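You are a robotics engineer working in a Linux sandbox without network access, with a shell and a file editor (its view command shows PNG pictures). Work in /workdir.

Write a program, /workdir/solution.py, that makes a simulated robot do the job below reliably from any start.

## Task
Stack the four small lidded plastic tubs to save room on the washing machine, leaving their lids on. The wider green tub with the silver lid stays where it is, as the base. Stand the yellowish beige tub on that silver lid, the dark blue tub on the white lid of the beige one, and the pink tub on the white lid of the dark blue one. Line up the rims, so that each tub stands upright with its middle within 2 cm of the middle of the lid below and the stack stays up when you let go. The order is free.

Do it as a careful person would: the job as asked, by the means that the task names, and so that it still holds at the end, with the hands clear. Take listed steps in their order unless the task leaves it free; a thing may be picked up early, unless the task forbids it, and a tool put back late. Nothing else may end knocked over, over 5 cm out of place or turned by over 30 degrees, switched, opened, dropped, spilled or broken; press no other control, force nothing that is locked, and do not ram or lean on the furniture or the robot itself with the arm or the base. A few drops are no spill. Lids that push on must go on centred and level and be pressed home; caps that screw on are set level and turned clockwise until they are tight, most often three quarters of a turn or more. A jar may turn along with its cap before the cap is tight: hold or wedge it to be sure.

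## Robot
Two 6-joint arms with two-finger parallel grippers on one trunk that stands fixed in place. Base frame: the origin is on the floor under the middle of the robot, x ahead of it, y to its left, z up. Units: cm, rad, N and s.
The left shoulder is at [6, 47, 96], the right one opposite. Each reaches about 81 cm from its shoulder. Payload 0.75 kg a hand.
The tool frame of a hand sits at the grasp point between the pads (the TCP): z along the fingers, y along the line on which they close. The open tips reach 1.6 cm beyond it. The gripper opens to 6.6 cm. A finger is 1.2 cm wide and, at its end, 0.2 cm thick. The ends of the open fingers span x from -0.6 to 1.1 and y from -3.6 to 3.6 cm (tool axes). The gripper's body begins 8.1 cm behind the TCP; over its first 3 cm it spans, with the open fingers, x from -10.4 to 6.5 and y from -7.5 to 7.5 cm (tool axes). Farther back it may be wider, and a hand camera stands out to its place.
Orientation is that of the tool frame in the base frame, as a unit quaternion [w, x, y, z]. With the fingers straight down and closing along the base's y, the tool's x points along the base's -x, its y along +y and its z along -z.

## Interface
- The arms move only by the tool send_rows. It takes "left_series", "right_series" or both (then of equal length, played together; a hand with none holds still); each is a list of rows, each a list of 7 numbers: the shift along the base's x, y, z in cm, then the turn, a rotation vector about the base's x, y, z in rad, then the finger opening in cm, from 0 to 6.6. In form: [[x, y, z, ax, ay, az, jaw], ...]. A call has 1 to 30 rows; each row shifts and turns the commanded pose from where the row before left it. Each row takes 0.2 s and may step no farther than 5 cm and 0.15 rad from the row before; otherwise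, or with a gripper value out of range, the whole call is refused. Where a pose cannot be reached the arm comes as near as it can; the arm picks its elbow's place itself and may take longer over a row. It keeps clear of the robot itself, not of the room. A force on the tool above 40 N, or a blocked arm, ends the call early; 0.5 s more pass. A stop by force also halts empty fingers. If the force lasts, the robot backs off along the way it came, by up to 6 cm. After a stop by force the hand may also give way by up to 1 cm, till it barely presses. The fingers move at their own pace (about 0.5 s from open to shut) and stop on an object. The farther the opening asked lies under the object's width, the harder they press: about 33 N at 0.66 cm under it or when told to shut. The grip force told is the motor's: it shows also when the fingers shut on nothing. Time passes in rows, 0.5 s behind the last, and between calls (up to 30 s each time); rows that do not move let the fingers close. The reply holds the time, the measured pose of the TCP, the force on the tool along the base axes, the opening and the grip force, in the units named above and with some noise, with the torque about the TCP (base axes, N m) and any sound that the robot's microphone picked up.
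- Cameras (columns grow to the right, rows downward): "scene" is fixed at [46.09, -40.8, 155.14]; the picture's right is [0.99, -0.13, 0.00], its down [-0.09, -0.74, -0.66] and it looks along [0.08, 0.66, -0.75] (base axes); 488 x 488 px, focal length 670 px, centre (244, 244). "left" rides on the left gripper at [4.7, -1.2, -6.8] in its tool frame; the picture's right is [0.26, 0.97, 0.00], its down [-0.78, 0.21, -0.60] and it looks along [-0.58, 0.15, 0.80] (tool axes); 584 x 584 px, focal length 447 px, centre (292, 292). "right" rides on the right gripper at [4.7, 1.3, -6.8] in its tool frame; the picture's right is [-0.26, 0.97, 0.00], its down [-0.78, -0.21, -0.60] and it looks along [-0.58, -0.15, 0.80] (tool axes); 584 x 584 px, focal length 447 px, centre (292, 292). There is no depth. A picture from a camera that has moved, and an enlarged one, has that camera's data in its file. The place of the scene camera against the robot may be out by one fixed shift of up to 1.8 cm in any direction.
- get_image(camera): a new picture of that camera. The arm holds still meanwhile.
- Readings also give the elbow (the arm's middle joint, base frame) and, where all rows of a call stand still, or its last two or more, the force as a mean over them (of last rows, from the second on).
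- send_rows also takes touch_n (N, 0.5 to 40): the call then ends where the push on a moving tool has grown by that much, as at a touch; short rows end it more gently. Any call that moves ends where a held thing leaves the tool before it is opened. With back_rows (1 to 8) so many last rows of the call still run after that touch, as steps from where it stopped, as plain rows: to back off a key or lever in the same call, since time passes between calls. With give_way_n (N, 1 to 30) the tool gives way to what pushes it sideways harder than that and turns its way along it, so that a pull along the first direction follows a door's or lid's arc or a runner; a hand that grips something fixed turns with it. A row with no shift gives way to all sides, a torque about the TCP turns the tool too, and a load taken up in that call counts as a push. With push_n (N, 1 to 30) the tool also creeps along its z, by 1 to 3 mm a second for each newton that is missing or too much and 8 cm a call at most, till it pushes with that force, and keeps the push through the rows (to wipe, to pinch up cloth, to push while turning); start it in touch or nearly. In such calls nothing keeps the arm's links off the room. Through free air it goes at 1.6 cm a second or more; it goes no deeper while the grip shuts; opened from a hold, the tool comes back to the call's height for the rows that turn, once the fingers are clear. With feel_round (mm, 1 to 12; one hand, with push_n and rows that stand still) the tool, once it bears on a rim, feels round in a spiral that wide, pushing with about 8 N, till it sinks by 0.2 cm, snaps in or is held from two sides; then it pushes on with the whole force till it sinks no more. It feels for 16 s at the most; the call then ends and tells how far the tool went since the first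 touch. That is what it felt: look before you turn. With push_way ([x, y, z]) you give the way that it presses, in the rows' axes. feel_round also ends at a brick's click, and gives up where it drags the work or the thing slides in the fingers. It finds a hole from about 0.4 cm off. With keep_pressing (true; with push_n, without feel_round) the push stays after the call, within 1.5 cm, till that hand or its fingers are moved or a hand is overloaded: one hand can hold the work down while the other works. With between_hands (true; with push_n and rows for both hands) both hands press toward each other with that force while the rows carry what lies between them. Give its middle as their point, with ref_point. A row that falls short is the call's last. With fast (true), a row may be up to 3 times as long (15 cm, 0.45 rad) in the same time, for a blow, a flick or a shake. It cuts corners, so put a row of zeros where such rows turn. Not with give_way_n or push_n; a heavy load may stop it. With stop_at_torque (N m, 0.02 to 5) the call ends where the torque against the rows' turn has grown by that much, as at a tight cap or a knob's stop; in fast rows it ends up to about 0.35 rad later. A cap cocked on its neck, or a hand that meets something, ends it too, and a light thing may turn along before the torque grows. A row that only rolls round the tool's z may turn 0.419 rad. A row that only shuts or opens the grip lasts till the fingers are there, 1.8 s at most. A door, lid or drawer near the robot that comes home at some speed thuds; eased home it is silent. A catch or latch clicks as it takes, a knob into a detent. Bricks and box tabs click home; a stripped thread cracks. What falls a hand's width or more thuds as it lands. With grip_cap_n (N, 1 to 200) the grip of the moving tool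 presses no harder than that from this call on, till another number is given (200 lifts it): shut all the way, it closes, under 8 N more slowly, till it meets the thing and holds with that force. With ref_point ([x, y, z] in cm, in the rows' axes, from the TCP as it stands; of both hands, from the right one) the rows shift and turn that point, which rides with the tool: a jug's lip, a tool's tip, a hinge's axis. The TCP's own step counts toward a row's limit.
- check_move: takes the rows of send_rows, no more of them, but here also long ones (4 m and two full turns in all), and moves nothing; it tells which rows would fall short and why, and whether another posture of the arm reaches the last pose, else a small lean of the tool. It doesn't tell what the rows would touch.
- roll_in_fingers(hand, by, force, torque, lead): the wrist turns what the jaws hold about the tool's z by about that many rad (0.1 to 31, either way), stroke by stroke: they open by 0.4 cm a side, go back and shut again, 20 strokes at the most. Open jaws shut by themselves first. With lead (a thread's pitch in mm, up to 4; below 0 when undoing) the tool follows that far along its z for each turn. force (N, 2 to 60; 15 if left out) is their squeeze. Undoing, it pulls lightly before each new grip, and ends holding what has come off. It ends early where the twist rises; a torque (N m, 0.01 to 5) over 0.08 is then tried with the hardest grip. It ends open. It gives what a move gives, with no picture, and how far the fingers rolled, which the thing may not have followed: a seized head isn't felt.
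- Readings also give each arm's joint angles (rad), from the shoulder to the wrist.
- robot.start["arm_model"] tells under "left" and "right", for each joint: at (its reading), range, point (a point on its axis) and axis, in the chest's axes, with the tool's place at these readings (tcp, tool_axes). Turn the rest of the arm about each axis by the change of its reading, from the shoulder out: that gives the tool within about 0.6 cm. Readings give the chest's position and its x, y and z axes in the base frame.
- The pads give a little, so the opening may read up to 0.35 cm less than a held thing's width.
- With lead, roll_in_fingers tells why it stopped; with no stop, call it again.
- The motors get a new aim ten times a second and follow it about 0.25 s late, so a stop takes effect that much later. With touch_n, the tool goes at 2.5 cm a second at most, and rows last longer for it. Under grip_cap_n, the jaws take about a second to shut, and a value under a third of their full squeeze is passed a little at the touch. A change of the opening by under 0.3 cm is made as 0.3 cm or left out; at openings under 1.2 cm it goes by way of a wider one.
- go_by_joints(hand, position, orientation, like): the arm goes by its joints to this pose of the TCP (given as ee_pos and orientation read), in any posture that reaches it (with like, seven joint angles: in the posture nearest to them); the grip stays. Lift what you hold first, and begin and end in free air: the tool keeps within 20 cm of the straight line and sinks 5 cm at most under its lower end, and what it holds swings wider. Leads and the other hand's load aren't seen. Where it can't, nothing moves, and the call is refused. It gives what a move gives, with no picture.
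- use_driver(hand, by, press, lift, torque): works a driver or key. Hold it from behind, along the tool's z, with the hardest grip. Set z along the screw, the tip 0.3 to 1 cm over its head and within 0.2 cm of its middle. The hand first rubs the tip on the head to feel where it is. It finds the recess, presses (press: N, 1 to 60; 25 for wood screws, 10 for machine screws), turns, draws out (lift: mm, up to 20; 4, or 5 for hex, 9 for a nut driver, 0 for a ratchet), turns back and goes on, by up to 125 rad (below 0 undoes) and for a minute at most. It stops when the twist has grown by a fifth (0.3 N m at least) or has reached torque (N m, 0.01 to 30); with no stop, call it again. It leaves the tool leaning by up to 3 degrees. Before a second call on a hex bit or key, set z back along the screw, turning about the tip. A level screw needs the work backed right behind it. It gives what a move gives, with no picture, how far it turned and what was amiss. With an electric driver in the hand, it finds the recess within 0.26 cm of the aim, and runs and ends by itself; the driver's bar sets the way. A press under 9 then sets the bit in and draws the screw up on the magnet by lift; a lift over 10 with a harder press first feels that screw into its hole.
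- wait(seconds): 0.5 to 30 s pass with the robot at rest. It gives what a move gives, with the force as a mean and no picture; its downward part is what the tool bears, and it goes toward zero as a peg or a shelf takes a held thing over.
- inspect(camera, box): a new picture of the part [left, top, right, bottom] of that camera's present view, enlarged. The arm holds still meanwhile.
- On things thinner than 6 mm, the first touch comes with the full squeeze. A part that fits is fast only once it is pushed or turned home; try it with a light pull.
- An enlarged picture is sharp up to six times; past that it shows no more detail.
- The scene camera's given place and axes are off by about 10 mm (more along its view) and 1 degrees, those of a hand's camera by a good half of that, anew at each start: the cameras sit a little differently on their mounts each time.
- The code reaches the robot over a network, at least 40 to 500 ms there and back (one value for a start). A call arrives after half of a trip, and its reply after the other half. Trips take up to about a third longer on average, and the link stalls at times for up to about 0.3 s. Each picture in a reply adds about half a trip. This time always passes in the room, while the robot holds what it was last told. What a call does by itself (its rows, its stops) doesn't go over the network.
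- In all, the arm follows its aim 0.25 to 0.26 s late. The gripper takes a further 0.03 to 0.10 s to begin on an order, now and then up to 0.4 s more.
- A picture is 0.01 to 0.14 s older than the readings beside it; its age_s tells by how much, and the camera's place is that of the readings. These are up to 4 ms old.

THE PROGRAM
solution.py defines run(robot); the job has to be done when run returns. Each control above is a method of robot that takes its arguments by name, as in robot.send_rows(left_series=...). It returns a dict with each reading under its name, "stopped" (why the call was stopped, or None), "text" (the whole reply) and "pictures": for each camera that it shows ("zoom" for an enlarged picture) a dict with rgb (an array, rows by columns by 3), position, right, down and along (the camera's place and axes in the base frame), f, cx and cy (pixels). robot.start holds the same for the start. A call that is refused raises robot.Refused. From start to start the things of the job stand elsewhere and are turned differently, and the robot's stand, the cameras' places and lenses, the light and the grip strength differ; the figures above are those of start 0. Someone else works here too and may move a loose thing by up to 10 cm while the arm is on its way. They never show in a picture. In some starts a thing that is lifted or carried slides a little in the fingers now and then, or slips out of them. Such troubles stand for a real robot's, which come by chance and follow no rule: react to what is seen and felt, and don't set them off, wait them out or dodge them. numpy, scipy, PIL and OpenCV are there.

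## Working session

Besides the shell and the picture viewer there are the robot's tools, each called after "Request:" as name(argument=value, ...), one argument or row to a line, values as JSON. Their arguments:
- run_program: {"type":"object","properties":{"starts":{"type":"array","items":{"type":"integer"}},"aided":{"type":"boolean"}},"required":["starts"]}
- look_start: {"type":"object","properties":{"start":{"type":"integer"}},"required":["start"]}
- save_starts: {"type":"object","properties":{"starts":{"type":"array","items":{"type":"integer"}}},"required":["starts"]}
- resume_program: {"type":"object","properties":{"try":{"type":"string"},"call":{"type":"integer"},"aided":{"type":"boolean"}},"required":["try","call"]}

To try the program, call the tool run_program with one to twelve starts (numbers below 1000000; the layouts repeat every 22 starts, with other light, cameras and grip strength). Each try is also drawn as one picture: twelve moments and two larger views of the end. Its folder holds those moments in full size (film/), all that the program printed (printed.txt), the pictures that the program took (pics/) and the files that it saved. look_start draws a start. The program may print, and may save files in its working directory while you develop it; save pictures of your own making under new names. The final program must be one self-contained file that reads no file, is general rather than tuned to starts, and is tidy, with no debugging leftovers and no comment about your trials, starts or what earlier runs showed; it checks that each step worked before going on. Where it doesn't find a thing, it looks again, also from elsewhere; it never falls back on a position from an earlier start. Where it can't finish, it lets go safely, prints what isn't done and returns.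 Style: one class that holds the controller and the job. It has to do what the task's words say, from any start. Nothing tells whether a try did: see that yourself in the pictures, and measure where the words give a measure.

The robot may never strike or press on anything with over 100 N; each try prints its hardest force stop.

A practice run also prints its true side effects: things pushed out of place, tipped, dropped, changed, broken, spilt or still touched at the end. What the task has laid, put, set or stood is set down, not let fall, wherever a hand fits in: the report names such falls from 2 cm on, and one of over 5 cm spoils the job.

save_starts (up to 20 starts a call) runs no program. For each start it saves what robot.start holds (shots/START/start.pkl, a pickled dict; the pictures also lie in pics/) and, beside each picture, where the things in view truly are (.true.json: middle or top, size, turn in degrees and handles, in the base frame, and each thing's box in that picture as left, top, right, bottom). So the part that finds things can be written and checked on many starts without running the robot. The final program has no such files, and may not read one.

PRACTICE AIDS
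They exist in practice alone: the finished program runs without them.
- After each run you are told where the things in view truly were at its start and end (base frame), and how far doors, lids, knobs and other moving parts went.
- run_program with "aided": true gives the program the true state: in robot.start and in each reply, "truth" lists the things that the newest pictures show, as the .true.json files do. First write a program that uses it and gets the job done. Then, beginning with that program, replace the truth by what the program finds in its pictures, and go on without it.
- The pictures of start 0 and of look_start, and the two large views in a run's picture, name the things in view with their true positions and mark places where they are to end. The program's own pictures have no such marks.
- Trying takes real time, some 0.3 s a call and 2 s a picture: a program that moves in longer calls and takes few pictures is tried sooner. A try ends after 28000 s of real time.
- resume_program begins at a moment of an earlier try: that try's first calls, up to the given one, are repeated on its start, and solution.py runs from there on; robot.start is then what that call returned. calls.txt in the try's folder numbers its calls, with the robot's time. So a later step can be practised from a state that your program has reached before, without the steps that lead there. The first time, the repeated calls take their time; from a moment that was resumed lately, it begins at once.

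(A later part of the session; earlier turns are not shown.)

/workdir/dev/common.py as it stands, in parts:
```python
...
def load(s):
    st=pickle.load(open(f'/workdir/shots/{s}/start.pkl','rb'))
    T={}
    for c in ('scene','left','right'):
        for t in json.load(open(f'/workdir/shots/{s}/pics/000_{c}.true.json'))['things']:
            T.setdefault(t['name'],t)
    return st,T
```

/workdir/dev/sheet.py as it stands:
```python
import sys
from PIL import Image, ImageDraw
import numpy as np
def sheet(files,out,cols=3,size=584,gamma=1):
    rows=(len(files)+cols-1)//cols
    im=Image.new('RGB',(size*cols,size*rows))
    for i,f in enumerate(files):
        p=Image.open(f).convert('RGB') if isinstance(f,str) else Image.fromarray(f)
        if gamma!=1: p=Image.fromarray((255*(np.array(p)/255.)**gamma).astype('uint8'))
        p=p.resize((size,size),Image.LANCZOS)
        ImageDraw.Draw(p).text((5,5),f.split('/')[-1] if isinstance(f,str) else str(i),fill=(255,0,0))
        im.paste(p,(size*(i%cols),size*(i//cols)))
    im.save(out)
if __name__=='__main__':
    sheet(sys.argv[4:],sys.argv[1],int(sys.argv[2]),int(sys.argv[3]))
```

```bash
cd /workdir; cat > dev/vis.py <<'EOF'
from types import SimpleNamespace as Record
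import cv2
import numpy as np
from scipy.spatial.transform import Rotation

UP = np.array([0.0, 0.0, 1.0])
TUBS = {
    "green": Record(radius=3.5, body=4.0, height=5.5, hue=-104.0, shade=(0.12, 0.95)),
    "beige": Record(radius=3.0, body=5.0, height=6.5, hue=-62.0, shade=(0.2, 1.4)),
    "blue": Record(radius=3.0, body=4.0, height=5.5, hue=105.0, shade=(0.03, 0.65)),
    "pink": Record(radius=3.0, body=4.0, height=5.5, hue=4.0, shade=(0.2, 1.5)),
}
SHAPE = dict(foot=0.3, lid=0.05, skirt=0.1, top=0.3, wall=0.0, height=0.0)
FOOT, WALL, SKIRT, LID = range(4)

def unit(v):
    return v / np.linalg.norm(v, axis=-1, keepdims=True)

def turn(vector):
    return Rotation.from_rotvec(vector).as_matrix()

def turn_vector(matrix):
    return Rotation.from_matrix(matrix).as_rotvec()

def skew(v):
    return np.array([[0, -v[2], v[1]], [v[2], 0, -v[0]], [-v[1], v[0], 0.0]])

def sample(image, pixels):
    flat = pixels.reshape(-1, pixels.shape[-2], 2).astype(np.float32)
    values = cv2.remap(image, flat, None, cv2.INTER_LINEAR, borderMode=cv2.BORDER_REPLICATE)
    return values.reshape(pixels.shape[:-1] + image.shape[2:])

def project(view, points):
    return points[..., :2] / np.maximum(points[..., 2:], 0.5) * view.f + view.centre

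def make_view(picture):
    rgb = np.asarray(picture["rgb"], np.float32)
    logs = np.log(cv2.GaussianBlur(rgb, (0, 0), 1.0) + 4.0)
    chroma = logs[..., [0, 2]] - logs[..., [1]]
    grey = np.exp(logs).mean(axis=2)
    few, level = chroma[::4, ::4], grey[::4, ::4]
    pale = (level > np.percentile(level, 60)) & (np.linalg.norm(few, axis=2) < 0.28)
    if pale.sum() > 200:
        chroma = chroma - np.median(few[pale], axis=0)
    axes = np.column_stack([picture[k] for k in ("right", "down", "along")])
    return Record(
        rgb=cv2.GaussianBlur(rgb, (0, 0), 0.7), f=float(picture["f"]),
        centre=np.array([picture["cx"], picture["cy"]]) - 0.5,
        position=np.array(picture["position"], float), axes=Rotation.from_matrix(axes).as_matrix(),
        hue=np.degrees(np.arctan2(chroma[..., 1], chroma[..., 0])), vivid=np.linalg.norm(chroma, axis=2),
        shade=grey / np.percentile(level, 85), free=np.ones(grey.shape, np.float32), colours={})

def colour_map(view, name):
    if name not in view.colours:
        tub = TUBS[name]
        off = np.abs((view.hue - tub.hue + 180) % 360 - 180)
        view.colours[name] = (np.clip((27 - off) / 12, 0, 1) * np.clip((view.vivid - 0.08) / 0.09, 0, 1)
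                              * np.clip((1.25 - view.vivid) / 0.3, 0, 1)
                              * (view.shade > tub.shade[0]) * (view.shade < tub.shade[1])).astype(np.float32)
    return view.colours[name]

def visible(view, pixels, margin=3):
    size = np.array(view.free.shape[::-1])
    inside = ((pixels > margin) & (pixels < size - 1 - margin)).all(axis=-1)
    return inside & (sample(view.free, pixels) > 0.99)

def tub_frame(foot, axis):
    height = -foot @ axis
    across = -foot - height * axis
    distance = max(np.linalg.norm(across), 1e-6)
    return across / distance, np.cross(axis, across / distance), distance, height

def tub_outline(name, foot, axis):
    tub = TUBS[name]
    radius = tub.radius + SHAPE['wall']
    lid_radius, skirt, top = tub.radius + SHAPE['lid'], tub.body + SHAPE['skirt'], tub.height + SHAPE['height']
    near, side, distance, height = tub_frame(foot, axis)
    angles = np.linspace(-np.pi, np.pi, 72, endpoint=False)
    out = np.outer(np.cos(angles), near) + np.outer(np.sin(angles), side)
    parts = []
    for kind, r, z, bend, way in ((FOOT, radius, SHAPE['foot'], SHAPE['foot'], -1), (LID, lid_radius, top - SHAPE['top'], SHAPE['top'], 1)):
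        a, b = r - bend - distance * np.cos(angles), z - height
        for sign in (-1, 1):
            slope = np.arctan2(b, a) + sign * np.arccos(np.clip(-bend / np.hypot(a, b), -1, 1))
            keep = (np.cos(slope) > 0) & (way * np.sin(slope) > 0)
            normals = (np.cos(slope)[:, None] * out + np.outer(np.sin(slope), axis))[keep]
            parts.append((foot + z * axis + (r - bend) * out[keep] + bend * normals, normals, kind))
    points = (foot + skirt * axis + lid_radius * out)[distance * np.cos(angles) > lid_radius + 0.1 * distance]
    normals = unit(np.cross(np.cross(axis, points - foot), points))
    parts.append((points, normals * np.sign(normals @ axis)[:, None], SKIRT))
    for kind, r, levels in ((WALL, radius, np.linspace(0.5, tub.body - 0.3, 14)), (LID, lid_radius, np.linspace(skirt + 0.2, top - 0.4, 4))):
        if distance > r:
            for sign in (-1, 1):
                normal = r / distance * near + sign * np.sqrt(1 - (r / distance) ** 2) * side
                parts.append((foot + r * normal + np.outer(levels, axis), np.tile(normal, (len(levels), 1)), kind))
    points, normals = (np.vstack([part[i] for part in parts]) for i in (0, 1))
    kinds = np.concatenate([np.full(len(part[0]), part[2]) for part in parts])
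    ahead = points[:, 2] > 1.0
    return points[ahead], normals[ahead], kinds[ahead]

def tub_face(name, foot, axis):
    tub = TUBS[name]
    near, side, distance, _ = tub_frame(foot, axis)
    angles = np.linspace(-0.85, 0.85, 13) * np.arccos(min(tub.radius / distance, 0.9))
    out = np.outer(np.cos(angles), near) + np.outer(np.sin(angles), side)
    levels = np.linspace(0.5, tub.body - 0.4, 6)
    return (foot + tub.radius * out[:, None] + levels[:, None] * axis).reshape(-1, 3)

def colour_search(view, name, foot, axis, reach, scales=(0.85, 0.92, 1.0, 1.08, 1.17)):
    """Shift and scale the outline by up to reach (cm) to where it best encloses the tub's colour."""
    colour = colour_map(view, name)
    middle = foot + axis * TUBS[name].body / 2
    size = view.f / middle[2]
    points, normals, kinds = tub_outline(name, foot, axis)
    body = kinds != LID
    if body.sum() < 10:
        return foot, 0.0
    step = 0.3 * size * unit(normals[body, :2])
    rim = project(view, points[body])
    inner = np.vstack([project(view, tub_face(name, foot, axis)), rim - step])
    outer = np.vstack([rim + step, rim + 2.5 * step])
    anchor = project(view, middle)
    best = (-1.0, np.zeros(2), 1.0)
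    for span in (reach, reach / 4):
        grid = np.linspace(-span, span, 11) * size
        shifts = best[1] + np.stack(np.meshgrid(grid, grid), axis=-1).reshape(-1, 2)
        for scale in scales:
            means = []
            for pixels, floor in ((inner, 0.4), (outer, 0.2)):
                moved = anchor + (pixels - anchor) * scale + shifts[:, None]
                seen = visible(view, moved)
                means.append((sample(colour, moved) * seen).sum(axis=1) / np.maximum(seen.sum(axis=1), floor * len(pixels)))
            scores = means[0] - means[1]
            if scores.max() > best[0]:
                best = (scores.max(), shifts[scores.argmax()], scale)
    ray = np.append((anchor + best[1] - view.centre) / view.f, 1.0)
    return ray * middle[2] / best[2] - axis * TUBS[name].body / 2, best[0]

def peak_offsets(response, offsets):
    index = np.clip(response.argmax(axis=1), 1, len(offsets) - 2)
    low, mid, high = (response[np.arange(len(index)), index + k] for k in (-1, 0, 1))
    fine = np.clip(0.5 * (low - high) / np.minimum(low - 2 * mid + high, -1e-6), -1, 1)
    return offsets[index] + fine * (offsets[1] - offsets[0]), index

def edge_rows(view, points, normals, pivot):
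    gain = view.f / points[:, 2] / np.linalg.norm(normals[:, :2], axis=1)
    return np.hstack([normals, np.cross(points - pivot, normals)]) * gain[:, None]

def fit_tub(view, name, foot, axis, tilt_spread=0.1, debug=None):
    colour = colour_map(view, name)
    half = TUBS[name].height / 2
    middle, first_axis = foot + half * axis, axis
    first_middle = middle
    size = view.f / middle[2]
    coarse = [max(0.5 * size, 4)] * 3 + [max(0.25 * size, 3)] * 2
    fine = [max(0.15 * size, 2.5)] * 2 + [max(0.08 * size, 2.0)] * 2 + [1.5] * 3
    for stage, width in enumerate(coarse + fine):
        points, normals, kinds = tub_outline(name, middle - half * axis, axis)
        if len(points) < 20:
            return None
        pixels, across = project(view, points), unit(normals[:, :2])
        offsets = np.linspace(-2, 2, 21) * width
        line = pixels[:, None] + offsets[:, None] * across[:, None]
        band = across[:, None] * max(0.1 * size, 1.5)
        step = sum(sample(colour, line - k * band) - sample(colour, line + k * band) for k in (0.5, 1.5)) / 2
        seen = visible(view, pixels[:, None] + np.array([-1, 0, 1])[:, None] * across[:, None] * width).all(axis=1)
        if stage < len(coarse):
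            strength = np.clip(step, 0, 1) * (kinds != LID)[:, None]
            weight_of = strength
        else:
            along = across[:, None, ::-1] * (1, -1)
            change = sum(sample(view.rgb, line + across[:, None] + k * along) - sample(view.rgb, line - across[:, None] + k * along) for k in (-1.5, 0, 1.5)) / 3
            change = np.linalg.norm(change, axis=2)
            weight_of = change / (change + 15)
            strength = np.sqrt(change) * np.where((kinds == LID)[:, None], 1, 0.5 + np.clip(step, 0, 0.5))
        found, index = peak_offsets(strength * np.exp(-0.25 * (offsets / width) ** 2), offsets)
        if stage >= len(coarse):
            local = np.abs(np.arange(len(offsets)) - index[:, None]) <= 2
            found, index = peak_offsets(change * (np.abs(np.arange(len(offsets)) - index[:, None]) <= 2) * (np.abs(np.arange(len(offsets)) - index[:, None]) <= 2), offsets)
        clarity = weight_of[np.arange(len(index)), index] * seen
        rows = edge_rows(view, points, normals, middle)
        noise = max(width / 2, 0.8)
        prior = np.diag([1 / 9.0] * 3 + [tilt_spread ** -2] * 3)
        drift = np.concatenate([middle - first_middle, np.cross(first_axis, axis)])
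        move = np.zeros(6)
        for _ in range(4):
            weight = clarity ** 2 / (1 + ((found - rows @ move) / (0.5 * width)) ** 2) ** 2 / noise ** 2
            information = rows.T @ (rows * weight[:, None])
            move = np.linalg.solve(information + prior, rows.T @ (weight * found) - prior @ drift)
        middle, axis = middle + move[:3], turn(move[3:]) @ axis
        if middle[2] < 3:
            return None
    error = found - rows @ move
    good = (np.abs(error) < max(1.2, 0.03 * size)) & (clarity > 0.25)
    face = project(view, tub_face(name, middle - half * axis, axis))[None]
    face_seen = visible(view, face)
    body = kinds != LID
    fit = Record(name=name, middle=middle, axis=axis, information=information,
                 seen=seen[body].mean() if body.any() else 0, edges=good[body].sum() / max(seen[body].sum(), 1),
                 lid=good[~body].sum() / max(seen[~body].sum(), 1),
                 colour=(sample(colour, face) * face_seen).sum() / max(face_seen.sum(), 1),
                 pull=rows.T @ (weight * error))
    if debug is not None:
        debug.append(Record(points=points, normals=normals, kinds=kinds, pixels=pixels + found[:, None] * across, good=good, seen=seen, error=error, weight=weight))
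    return fit
EOF
cat > dev/draw.py <<'EOF'
import numpy as np, cv2
def draw(view_rgb, dbg, k=1):
    im=cv2.resize(np.ascontiguousarray(view_rgb).astype(np.uint8),None,fx=k,fy=k,interpolation=cv2.INTER_LINEAR)
    for d in dbg:
        for p,g,s in zip(d.pixels,d.good,d.seen):
            cv2.circle(im,(int(round((p[0]+.5)*k-.5)),int(round((p[1]+.5)*k-.5))),1,(0,255,0) if g else (255,0,0) if s else (0,0,255),-1)
    return im
EOF
cat > dev/t1.py <<'EOF'
import sys,pickle,time; sys.path.insert(0,'/workdir/dev')
from vis import *
from draw import draw
from sheet import sheet
N={'green':'clay mask','beige':'body butter','blue':'night cream','pink':'sugar scrub'}
def pics(path):
    L=pickle.load(open(path,'rb')); last=dict(L[0][2]); T={t['name']:np.array(t['centre']) for t in last['truth']}
    feet={k:np.array([*T[n+' lid'][:2],85.]) for k,n in N.items()}
    out=[]
    for n,k,r in L[1:]:
        last.update({a:b for a,b in r.items()})
        if n.startswith('get_image'): out.append((n[10:],k['camera'],r['pictures'][k['camera']],dict(last)))
    return feet,out,L[0][2]
def fingers(view):
    dark=((view.shade<0.42)&(view.vivid<0.25)).astype(np.uint8)
    dark=cv2.morphologyEx(dark,cv2.MORPH_OPEN,np.ones((7,7),np.uint8))
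    view.free=1-cv2.dilate(dark,np.ones((7,7),np.uint8)).astype(np.float32)
if __name__=='__main__':
    feet,P,_=pics(f'/workdir/runs/004_start{sys.argv[1]}/log.pkl'); ims=[]
    for i in (0,1,2,3,15,18,21,24,29,33,50,56):
        tag,h,pic,rd=P[i]; t0=time.time(); v=make_view(pic); fingers(v); dbg=[]
        for k,f in feet.items():
            foot=v.axes.T@(f-v.position); ax=v.axes.T@UP
            if foot[2]<3: continue
            f2,sc=colour_search(v,k,foot,ax,1+0.12*np.linalg.norm(foot))
            if sc<0.3: continue
            fit=fit_tub(v,k,f2,ax,debug=dbg)
            if fit: print(i,tag,k,'sc %.2f seen %.2f edges %.2f lid %.2f col %.2f'%(sc,fit.seen,fit.edges,fit.lid,fit.colour),np.round(v.axes@fit.middle+v.position-f-UP*TUBS[k].height/2,2),np.round(np.degrees(v.axes@fit.axis)[:2],1))
        print('  time',time.time()-t0)
        ims.append(draw(pic['rgb'],dbg))
    sheet(ims,'/workdir/dev/a.png',4,500)
EOF
python3 dev/t1.py 10
```

```text
0 view0 green sc 0.88 seen 1.00 edges 0.93 lid 0.94 col 0.90 [-1.32 -0.74  0.06] [ 1.4 -1.9]
0 view0 beige sc 0.88 seen 1.00 edges 0.91 lid 0.93 col 0.97 [-1.9  -0.78  0.12] [ 1.6 -1.2]
0 view0 blue sc 0.86 seen 1.00 edges 0.99 lid 0.96 col 0.78 [-0.56 -0.71 -0.21] [ 1.2 -0.1]
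0 view0 pink sc 0.87 seen 0.39 edges 0.92 lid 1.00 col 0.93 [-1.98  0.11  0.85] [ 4.9 -0.3]
  time 0.2105116844177246
1 view15 green sc 0.88 seen 1.00 edges 0.91 lid 0.98 col 0.93 [-1.12 -0.56 -0.24] [ 1.3 -1.4]
1 view15 beige sc 0.96 seen 0.62 edges 0.97 lid 1.00 col 1.00 [-1.97 -0.29 -0.02] [ 1.8 -1.5]
1 view15 blue sc 0.88 seen 1.00 edges 0.99 lid 0.85 col 0.80 [-0.54 -0.4  -0.2 ] [ 0.8 -0.7]
1 view15 pink sc 0.43 seen 0.39 edges 0.86 lid 1.00 col 0.59 [-1.44 -0.15 -0.11] [0.6 0.6]
  time 0.20253396034240723
2 view30 green sc 0.90 seen 1.00 edges 0.96 lid 1.00 col 0.95 [-0.83 -0.12 -0.47] [ 0.4 -2. ]
2 view30 beige sc 0.93 seen 0.54 edges 0.98 lid 0.96 col 1.00 [-1.75  0.27 -0.28] [ 1.4 -1.9]
2 view30 blue sc 0.92 seen 1.00 edges 0.98 lid 0.83 col 0.83 [-0.38  0.03 -0.26] [ 0.5 -1.1]
2 view30 pink sc 0.93 seen 1.00 edges 0.91 lid 1.00 col 0.91 [-1.15  0.25 -0.4 ] [ 0.8 -1.8]
  time 0.15442776679992676
3 view45 green sc 0.91 seen 1.00 edges 0.98 lid 1.00 col 0.94 [-0.51  0.29 -0.67] [ 0.  -2.4]
3 view45 beige sc 0.87 seen 1.00 edges 0.77 lid 0.98 col 0.96 [-0.67 -0.03 -1.07] [-0.2 -2.2]
3 view45 blue sc 0.89 seen 0.72 edges 0.98 lid 0.98 col 0.86 [ 0.    0.37 -0.53] [-0.1 -1.5]
  time 0.14240074157714844
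15 blue30_16 green sc 0.94 seen 0.89 edges 0.88 lid 0.94 col 0.92 [-0.86  0.11 -0.36] [-0.1 -0.8]
15 blue30_16 blue sc 0.56 seen 0.51 edges 0.93 lid 0.86 col 0.50 [-0.44  0.29 -0.15] [ 0.2 -0.6]
  time 0.1266307830810547
18 blue30_6.5 green sc 0.98 seen 0.38 edges 0.97 lid 1.00 col 1.00 [-0.72  0.17 -0.1 ] [0.9 1. ]
18 blue30_6.5 blue sc 0.90 seen 0.65 edges 0.95 lid 0.92 col 0.85 [-0.36  0.4   0.14] [ 0.7 -1.2]
  time 0.12460756301879883
21 blue45_16 green sc 0.94 seen 1.00 edges 0.96 lid 1.00 col 0.93 [-0.45  0.22 -0.72] [-0.5 -0.7]
21 blue45_16 beige sc 0.42 seen 0.21 edges 0.75 lid 0.00 col 0.88 [ 2.76 -6.24 -4.37] [1.8 0.5]
21 blue45_16 blue sc 0.91 seen 0.53 edges 1.00 lid 0.91 col 0.97 [-0.2   0.46 -0.37] [ 0.1 -1.4]
  time 0.174238920211792
24 blue45_6.5 green sc 0.97 seen 0.67 edges 0.94 lid 1.00 col 0.96 [-0.48  0.45 -0.38] [ 0.9 -0.2]
24 blue45_6.5 blue sc 0.95 seen 0.53 edges 1.00 lid 0.76 col 0.98 [-0.18  0.59 -0.1 ] [ 0.4 -1.7]
  time 0.1266498565673828
29 green_8 beige sc 0.62 seen 0.29 edges 0.93 lid 1.00 col 0.89 [-0.2   0.81 -0.64] [-0.2 -2.1]
  time 0.1415691375732422
33 view15 green sc 0.89 seen 1.00 edges 0.84 lid 1.00 col 0.96 [ 1.54 -0.84  0.52] [-1.6  1.8]
33 view15 beige sc 0.90 seen 1.00 edges 0.97 lid 0.94 col 0.99 [ 0.71 -1.03  0.85] [-1.6  1.2]
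33 view15 blue sc 0.93 seen 1.00 edges 0.91 lid 1.00 col 0.85 [ 2.04 -0.55  0.41] [-2.1  0.4]
33 view15 pink sc 0.87 seen 1.00 edges 0.98 lid 1.00 col 0.97 [ 1.06 -0.49  0.34] [-1.8  1.1]
  time 0.19368577003479004
50 beige30_6.5 green sc 0.94 seen 0.47 edges 0.98 lid 1.00 col 0.88 [0.06 0.09 0.31] [-1.1  1.1]
50 beige30_6.5 beige sc 0.92 seen 0.89 edges 0.95 lid 1.00 col 0.99 [-0.29 -0.02  0.33] [-1.2  0.5]
  time 0.18157649040222168
56 beige45_6.5 green sc 0.98 seen 0.41 edges 0.95 lid 0.90 col 0.94 [-0.53  0.4   0.37] [-1.3  0.2]
56 beige45_6.5 beige sc 0.94 seen 0.78 edges 0.84 lid 0.88 col 1.00 [-0.57  0.33  0.22] [-0.8 -0.6]
  time 0.17940044403076172
```

View /workdir/dev/a.png

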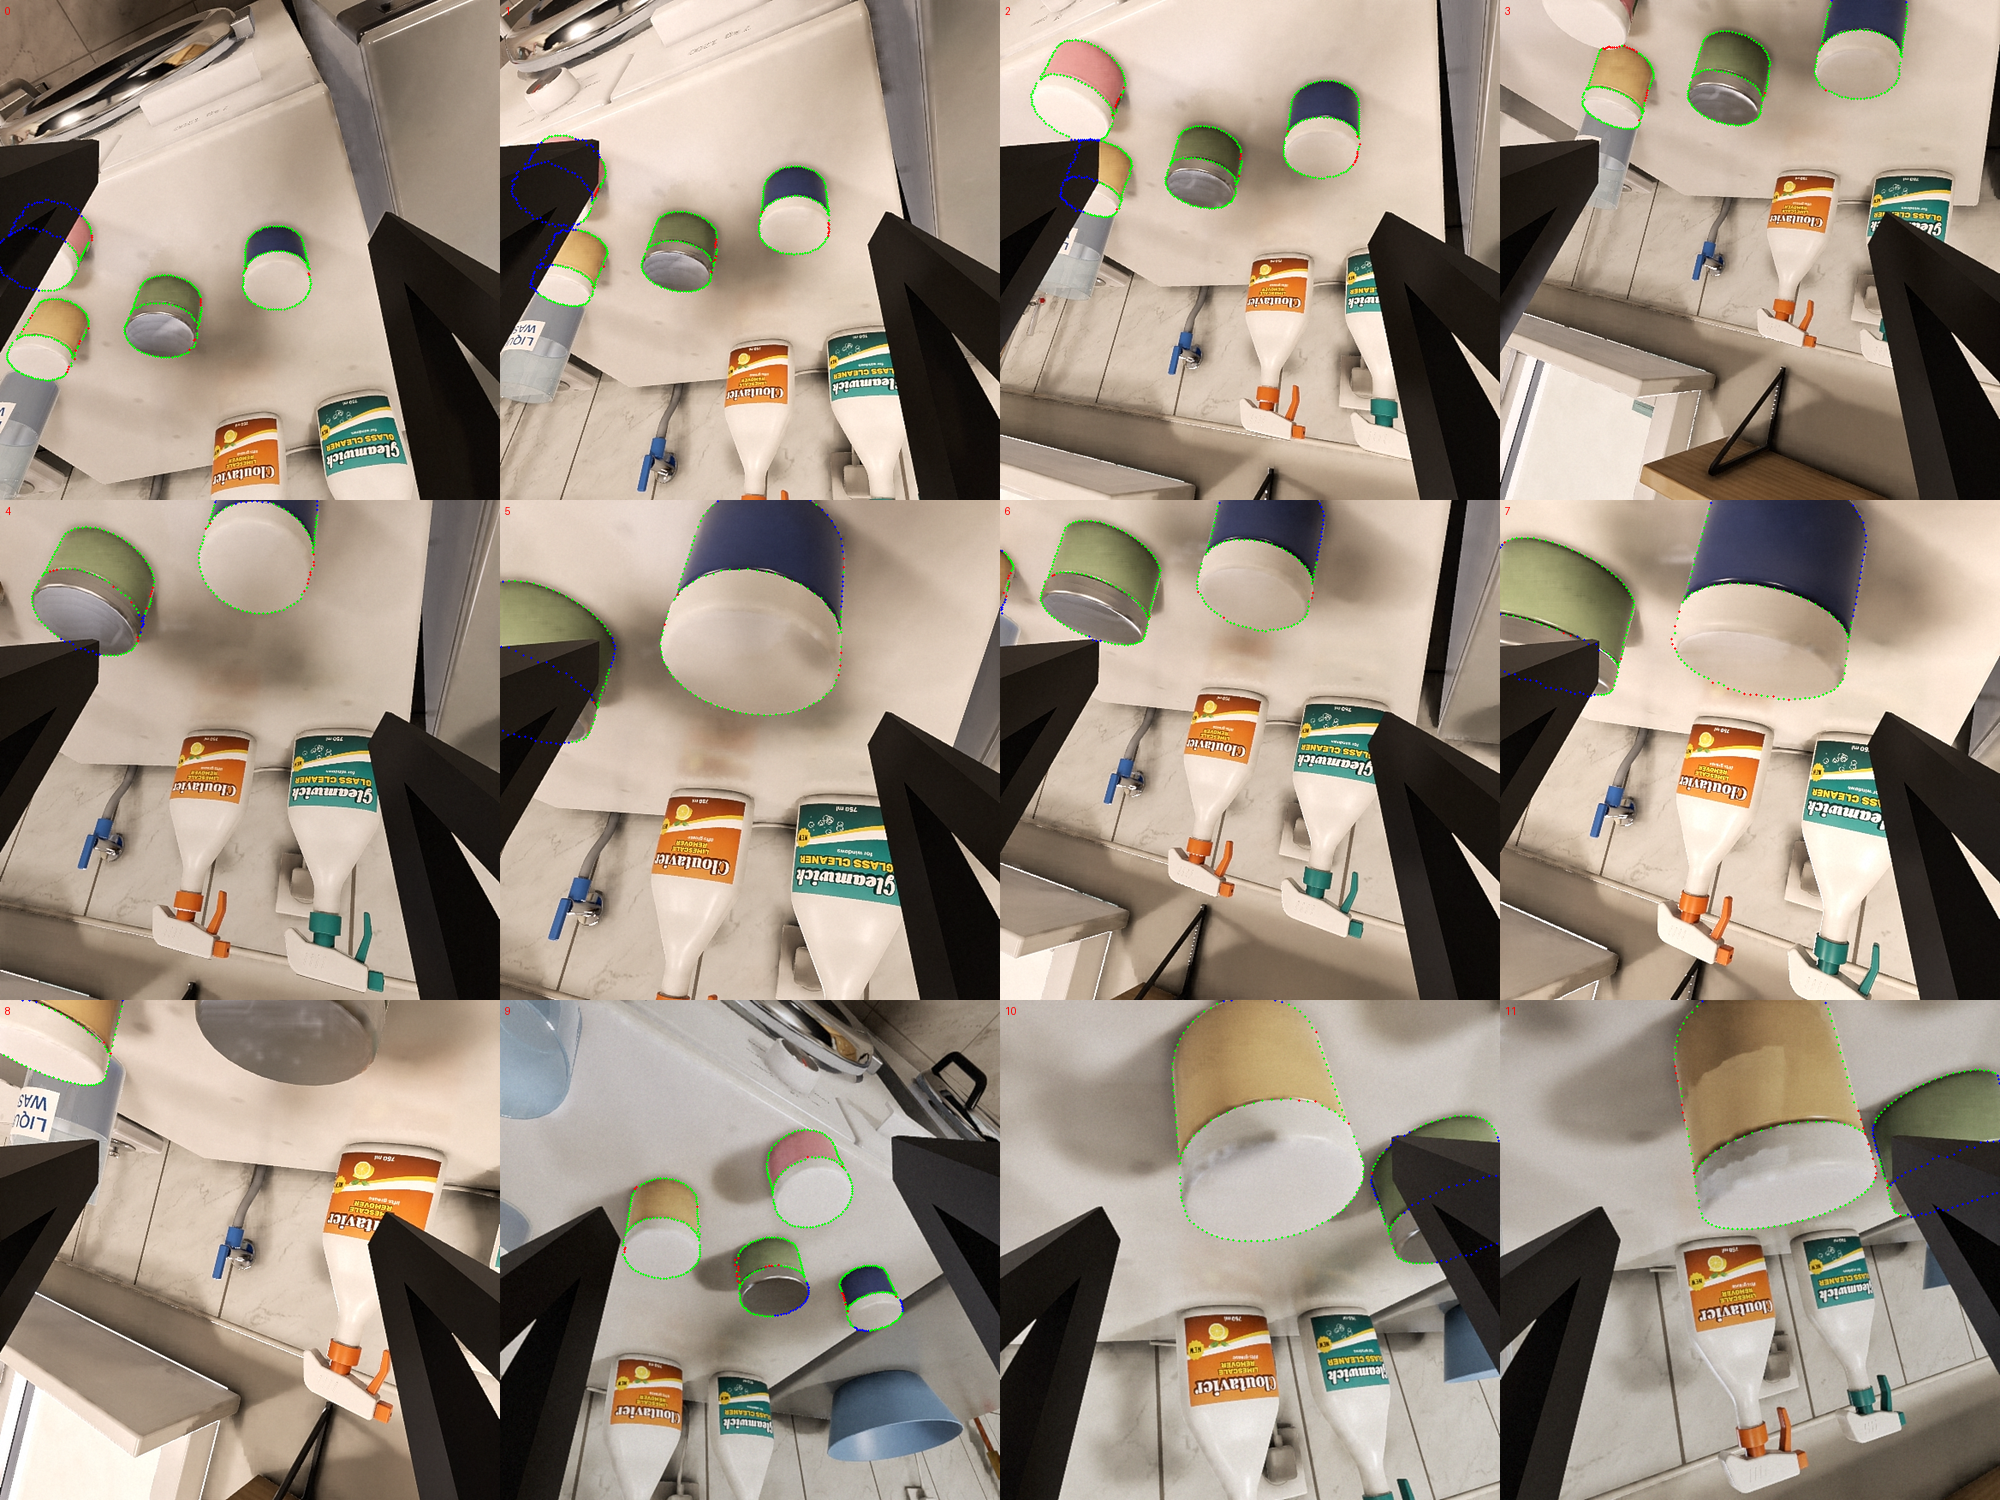

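```bash
cd /workdir; cat > dev/t2.py <<'EOF'
import sys,pickle,time; sys.path.insert(0,'/workdir/dev')
from vis import *
import vis
from t1 import pics, fingers
from scipy.spatial import cKDTree
obs=[]
for s in (10,32,54):
    feet,P,st=pics(f'/workdir/runs/004_start{s}/log.pkl')
    for i,(tag,h,pic,rd) in enumerate(P):
        v=make_view(pic); fingers(v); o=[]
        for k,f in feet.items():
            foot=v.axes.T@(f-v.position); ax=v.axes.T@UP
            if foot[2]<3: continue
            f2,sc=colour_search(v,k,foot,ax,1+0.12*np.linalg.norm(foot))
            if sc<0.6: continue
            dbg=[]; fit=fit_tub(v,k,f2,ax,debug=dbg)
            if fit and fit.seen>0.45 and fit.edges>0.8: d=dbg[0]; o.append((k,f,d.pixels[d.good],d.kinds[d.good],fit))
        if o: obs.append(Record(s=s,i=i,tag=tag,h=h,o=o,R0=v.axes,p0=v.position,f=v.f,centre=v.centre,rd={a:b for a,b in rd.items() if a!='pictures'}))
pickle.dump(obs,open('/workdir/dev/obs.pkl','wb'))
EOF
time python3 dev/t2.py
cat > dev/t3.py <<'EOF'
import sys,pickle,time; sys.path.insert(0,'/workdir/dev')
from vis import *
import vis
from scipy.spatial import cKDTree
obs=pickle.load(open('/workdir/dev/obs.pkl','rb'))
names=list(SHAPE)+['fs','k1']
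G=np.array([SHAPE[k] for k in SHAPE]+[0,0.])
def resid(ob,G,jac=False):
    for k,g in zip(names[:6],G): SHAPE[k]=g
    out=[];J=[];K=[]
    for k,f,pix,kinds,fit in ob.o:
        q=(pix-ob.centre)/ob.f; q=q*(1+G[6]+G[7]*(q**2).sum(1,keepdims=True)); pix=q*ob.f+ob.centre
        P,Nn,kk=tub_outline(k,ob.R.T@(f-ob.p),ob.R.T@UP); pr=project(ob,P)
        idx=cKDTree(np.c_[pr,kk*1000]).query(np.c_[pix,kinds*1000])[1]
        e=((pix-pr[idx])*unit(Nn[idx,:2])).sum(1); out.append(e); K.append(kinds)
        J.append(edge_rows(ob,P[idx],Nn[idx],np.zeros(3)))
    return (np.concatenate(out),np.vstack(J),np.concatenate(K)) if jac else np.concatenate(out)
def refit(ob,n=3):
    for _ in range(n):
        e,J,_=resid(ob,G,True); w=1/(1+(e/0.7)**2)
        H=J.T@(J*w[:,None]); m=np.linalg.solve(H+np.diag([1e-2]*3+[10]*3),J.T@(w*e))
        # points move by m in the camera frame
        ob.R=ob.R@turn(-m[3:]); ob.p=ob.p-ob.R@m[:3]; ob.H=H
for ob in obs:
    # init from best fit
    A=np.array([o[4].middle+d*o[4].axis for o in ob.o for d in (0,10)]); B=np.array([o[1]+UP*(TUBS[o[0]].height/2+d) for o in ob.o for d in (0,10)])
    if len(ob.o)>1: ob.R=Rotation.align_vectors(B-B.mean(0),A-A.mean(0))[0].as_matrix()
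    else: ob.R=turn(np.cross(ob.R0@ob.o[0][4].axis,UP))@ob.R0
    ob.p=B.mean(0)-ob.R@A.mean(0); refit(ob,5)
use=[ob for ob in obs if len(ob.o)>1]
free=[0,1,2,3,4,5]+([6,7] if len(sys.argv)>1 else [])
for it in range(4):
    HH=np.zeros((8,8)); bb=np.zeros(8); E=[];KK=[]
    for ob in use:
        e,J,K=resid(ob,G,True); w=1/(1+(e/0.7)**2); E.append(e); KK.append(K)
        D=np.column_stack([np.clip(-(resid(ob,G+np.eye(8)[j]*1e-3)-e)/1e-3,-500,500) for j in range(8)])
        A=J.T@(J*w[:,None]); B=J.T@(D*w[:,None]); Ai=np.linalg.inv(A)
        HH+=D.T@(D*w[:,None])-B.T@Ai@B; bb+=D.T@(w*e)-B.T@Ai@(J.T@(w*e))
    G[free]+=np.linalg.solve(HH[np.ix_(free,free)],bb[free]); E=np.concatenate(E); KK=np.concatenate(KK)
    print(dict(zip(names,np.round(G,4).tolist())),'rms',np.sqrt(np.mean(E**2)).round(3),[(np.median(E[KK==k]).round(2),E[KK==k].std().round(2)) for k in range(4)])
    for ob in obs: refit(ob,2)
pickle.dump(obs,open('/workdir/dev/obs2.pkl','wb'))
EOF
python3 dev/t3.py 1; python3 dev/t3.py
```

```text
{'foot': 0.3039, 'lid': 0.0319, 'skirt': 0.0971, 'top': 0.3084, 'wall': -0.0242, 'height': -0.0524, 'fs': -0.0014, 'k1': -0.0011} rms 0.669 [(np.float64(-0.19), np.float64(0.52)), (np.float64(-0.24), np.float64(0.84)), (np.float64(0.27), np.float64(0.56)), (np.float64(-0.33), np.float64(0.52))]
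{'foot': 0.3093, 'lid': 0.0278, 'skirt': 0.1073, 'top': 0.3086, 'wall': -0.0321, 'height': -0.0594, 'fs': -0.0014, 'k1': -0.0011} rms 0.523 [(np.float64(-0.03), np.float64(0.41)), (np.float64(-0.17), np.float64(0.73)), (np.float64(0.11), np.float64(0.5)), (np.float64(-0.03), np.float64(0.4))]
{'foot': 0.3118, 'lid': 0.0264, 'skirt': 0.1132, 'top': 0.3056, 'wall': -0.0357, 'height': -0.0613, 'fs': -0.0014, 'k1': -0.0012} rms 0.506 [(np.float64(-0.01), np.float64(0.39)), (np.float64(-0.14), np.float64(0.7)), (np.float64(0.04), np.float64(0.51)), (np.float64(0.01), np.float64(0.39))]
{'foot': 0.3119, 'lid': 0.0258, 'skirt': 0.1154, 'top': 0.3043, 'wall': -0.0374, 'height': -0.0621, 'fs': -0.0014, 'k1': -0.0012} rms 0.504 [(np.float64(-0.01), np.float64(0.38)), (np.float64(-0.12), np.float64(0.7)), (np.float64(0.02), np.float64(0.53)), (np.float64(0.03), np.float64(0.39))]
{'foot': 0.3029, 'lid': 0.032, 'skirt': 0.0975, 'top': 0.3109, 'wall': -0.0235, 'height': -0.0509, 'fs': 0.0, 'k1': 0.0} rms 0.669 [(np.float64(-0.19), np.float64(0.52)), (np.float64(-0.24), np.float64(0.84)), (np.float64(0.27), np.float64(0.56)), (np.float64(-0.33), np.float64(0.52))]
{'foot': 0.3095, 'lid': 0.028, 'skirt': 0.1088, 'top': 0.3109, 'wall': -0.0314, 'height': -0.0571, 'fs': 0.0, 'k1': 0.0} rms 0.524 [(np.float64(-0.03), np.float64(0.42)), (np.float64(-0.16), np.float64(0.73)), (np.float64(0.11), np.float64(0.5)), (np.float64(-0.03), np.float64(0.4))]
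{'foot': 0.3121, 'lid': 0.0266, 'skirt': 0.1148, 'top': 0.3089, 'wall': -0.0348, 'height': -0.0585, 'fs': 0.0, 'k1': 0.0} rms 0.507 [(np.float64(-0.01), np.float64(0.39)), (np.float64(-0.14), np.float64(0.71)), (np.float64(0.04), np.float64(0.52)), (np.float64(0.02), np.float64(0.39))]
{'foot': 0.3118, 'lid': 0.026, 'skirt': 0.1166, 'top': 0.3074, 'wall': -0.0365, 'height': -0.0596, 'fs': 0.0, 'k1': 0.0} rms 0.505 [(np.float64(-0.01), np.float64(0.38)), (np.float64(-0.12), np.float64(0.7)), (np.float64(0.02), np.float64(0.53)), (np.float64(0.03), np.float64(0.39))]
real	0m31.558s
user	0m31.146s
sys	0m0.425s
```

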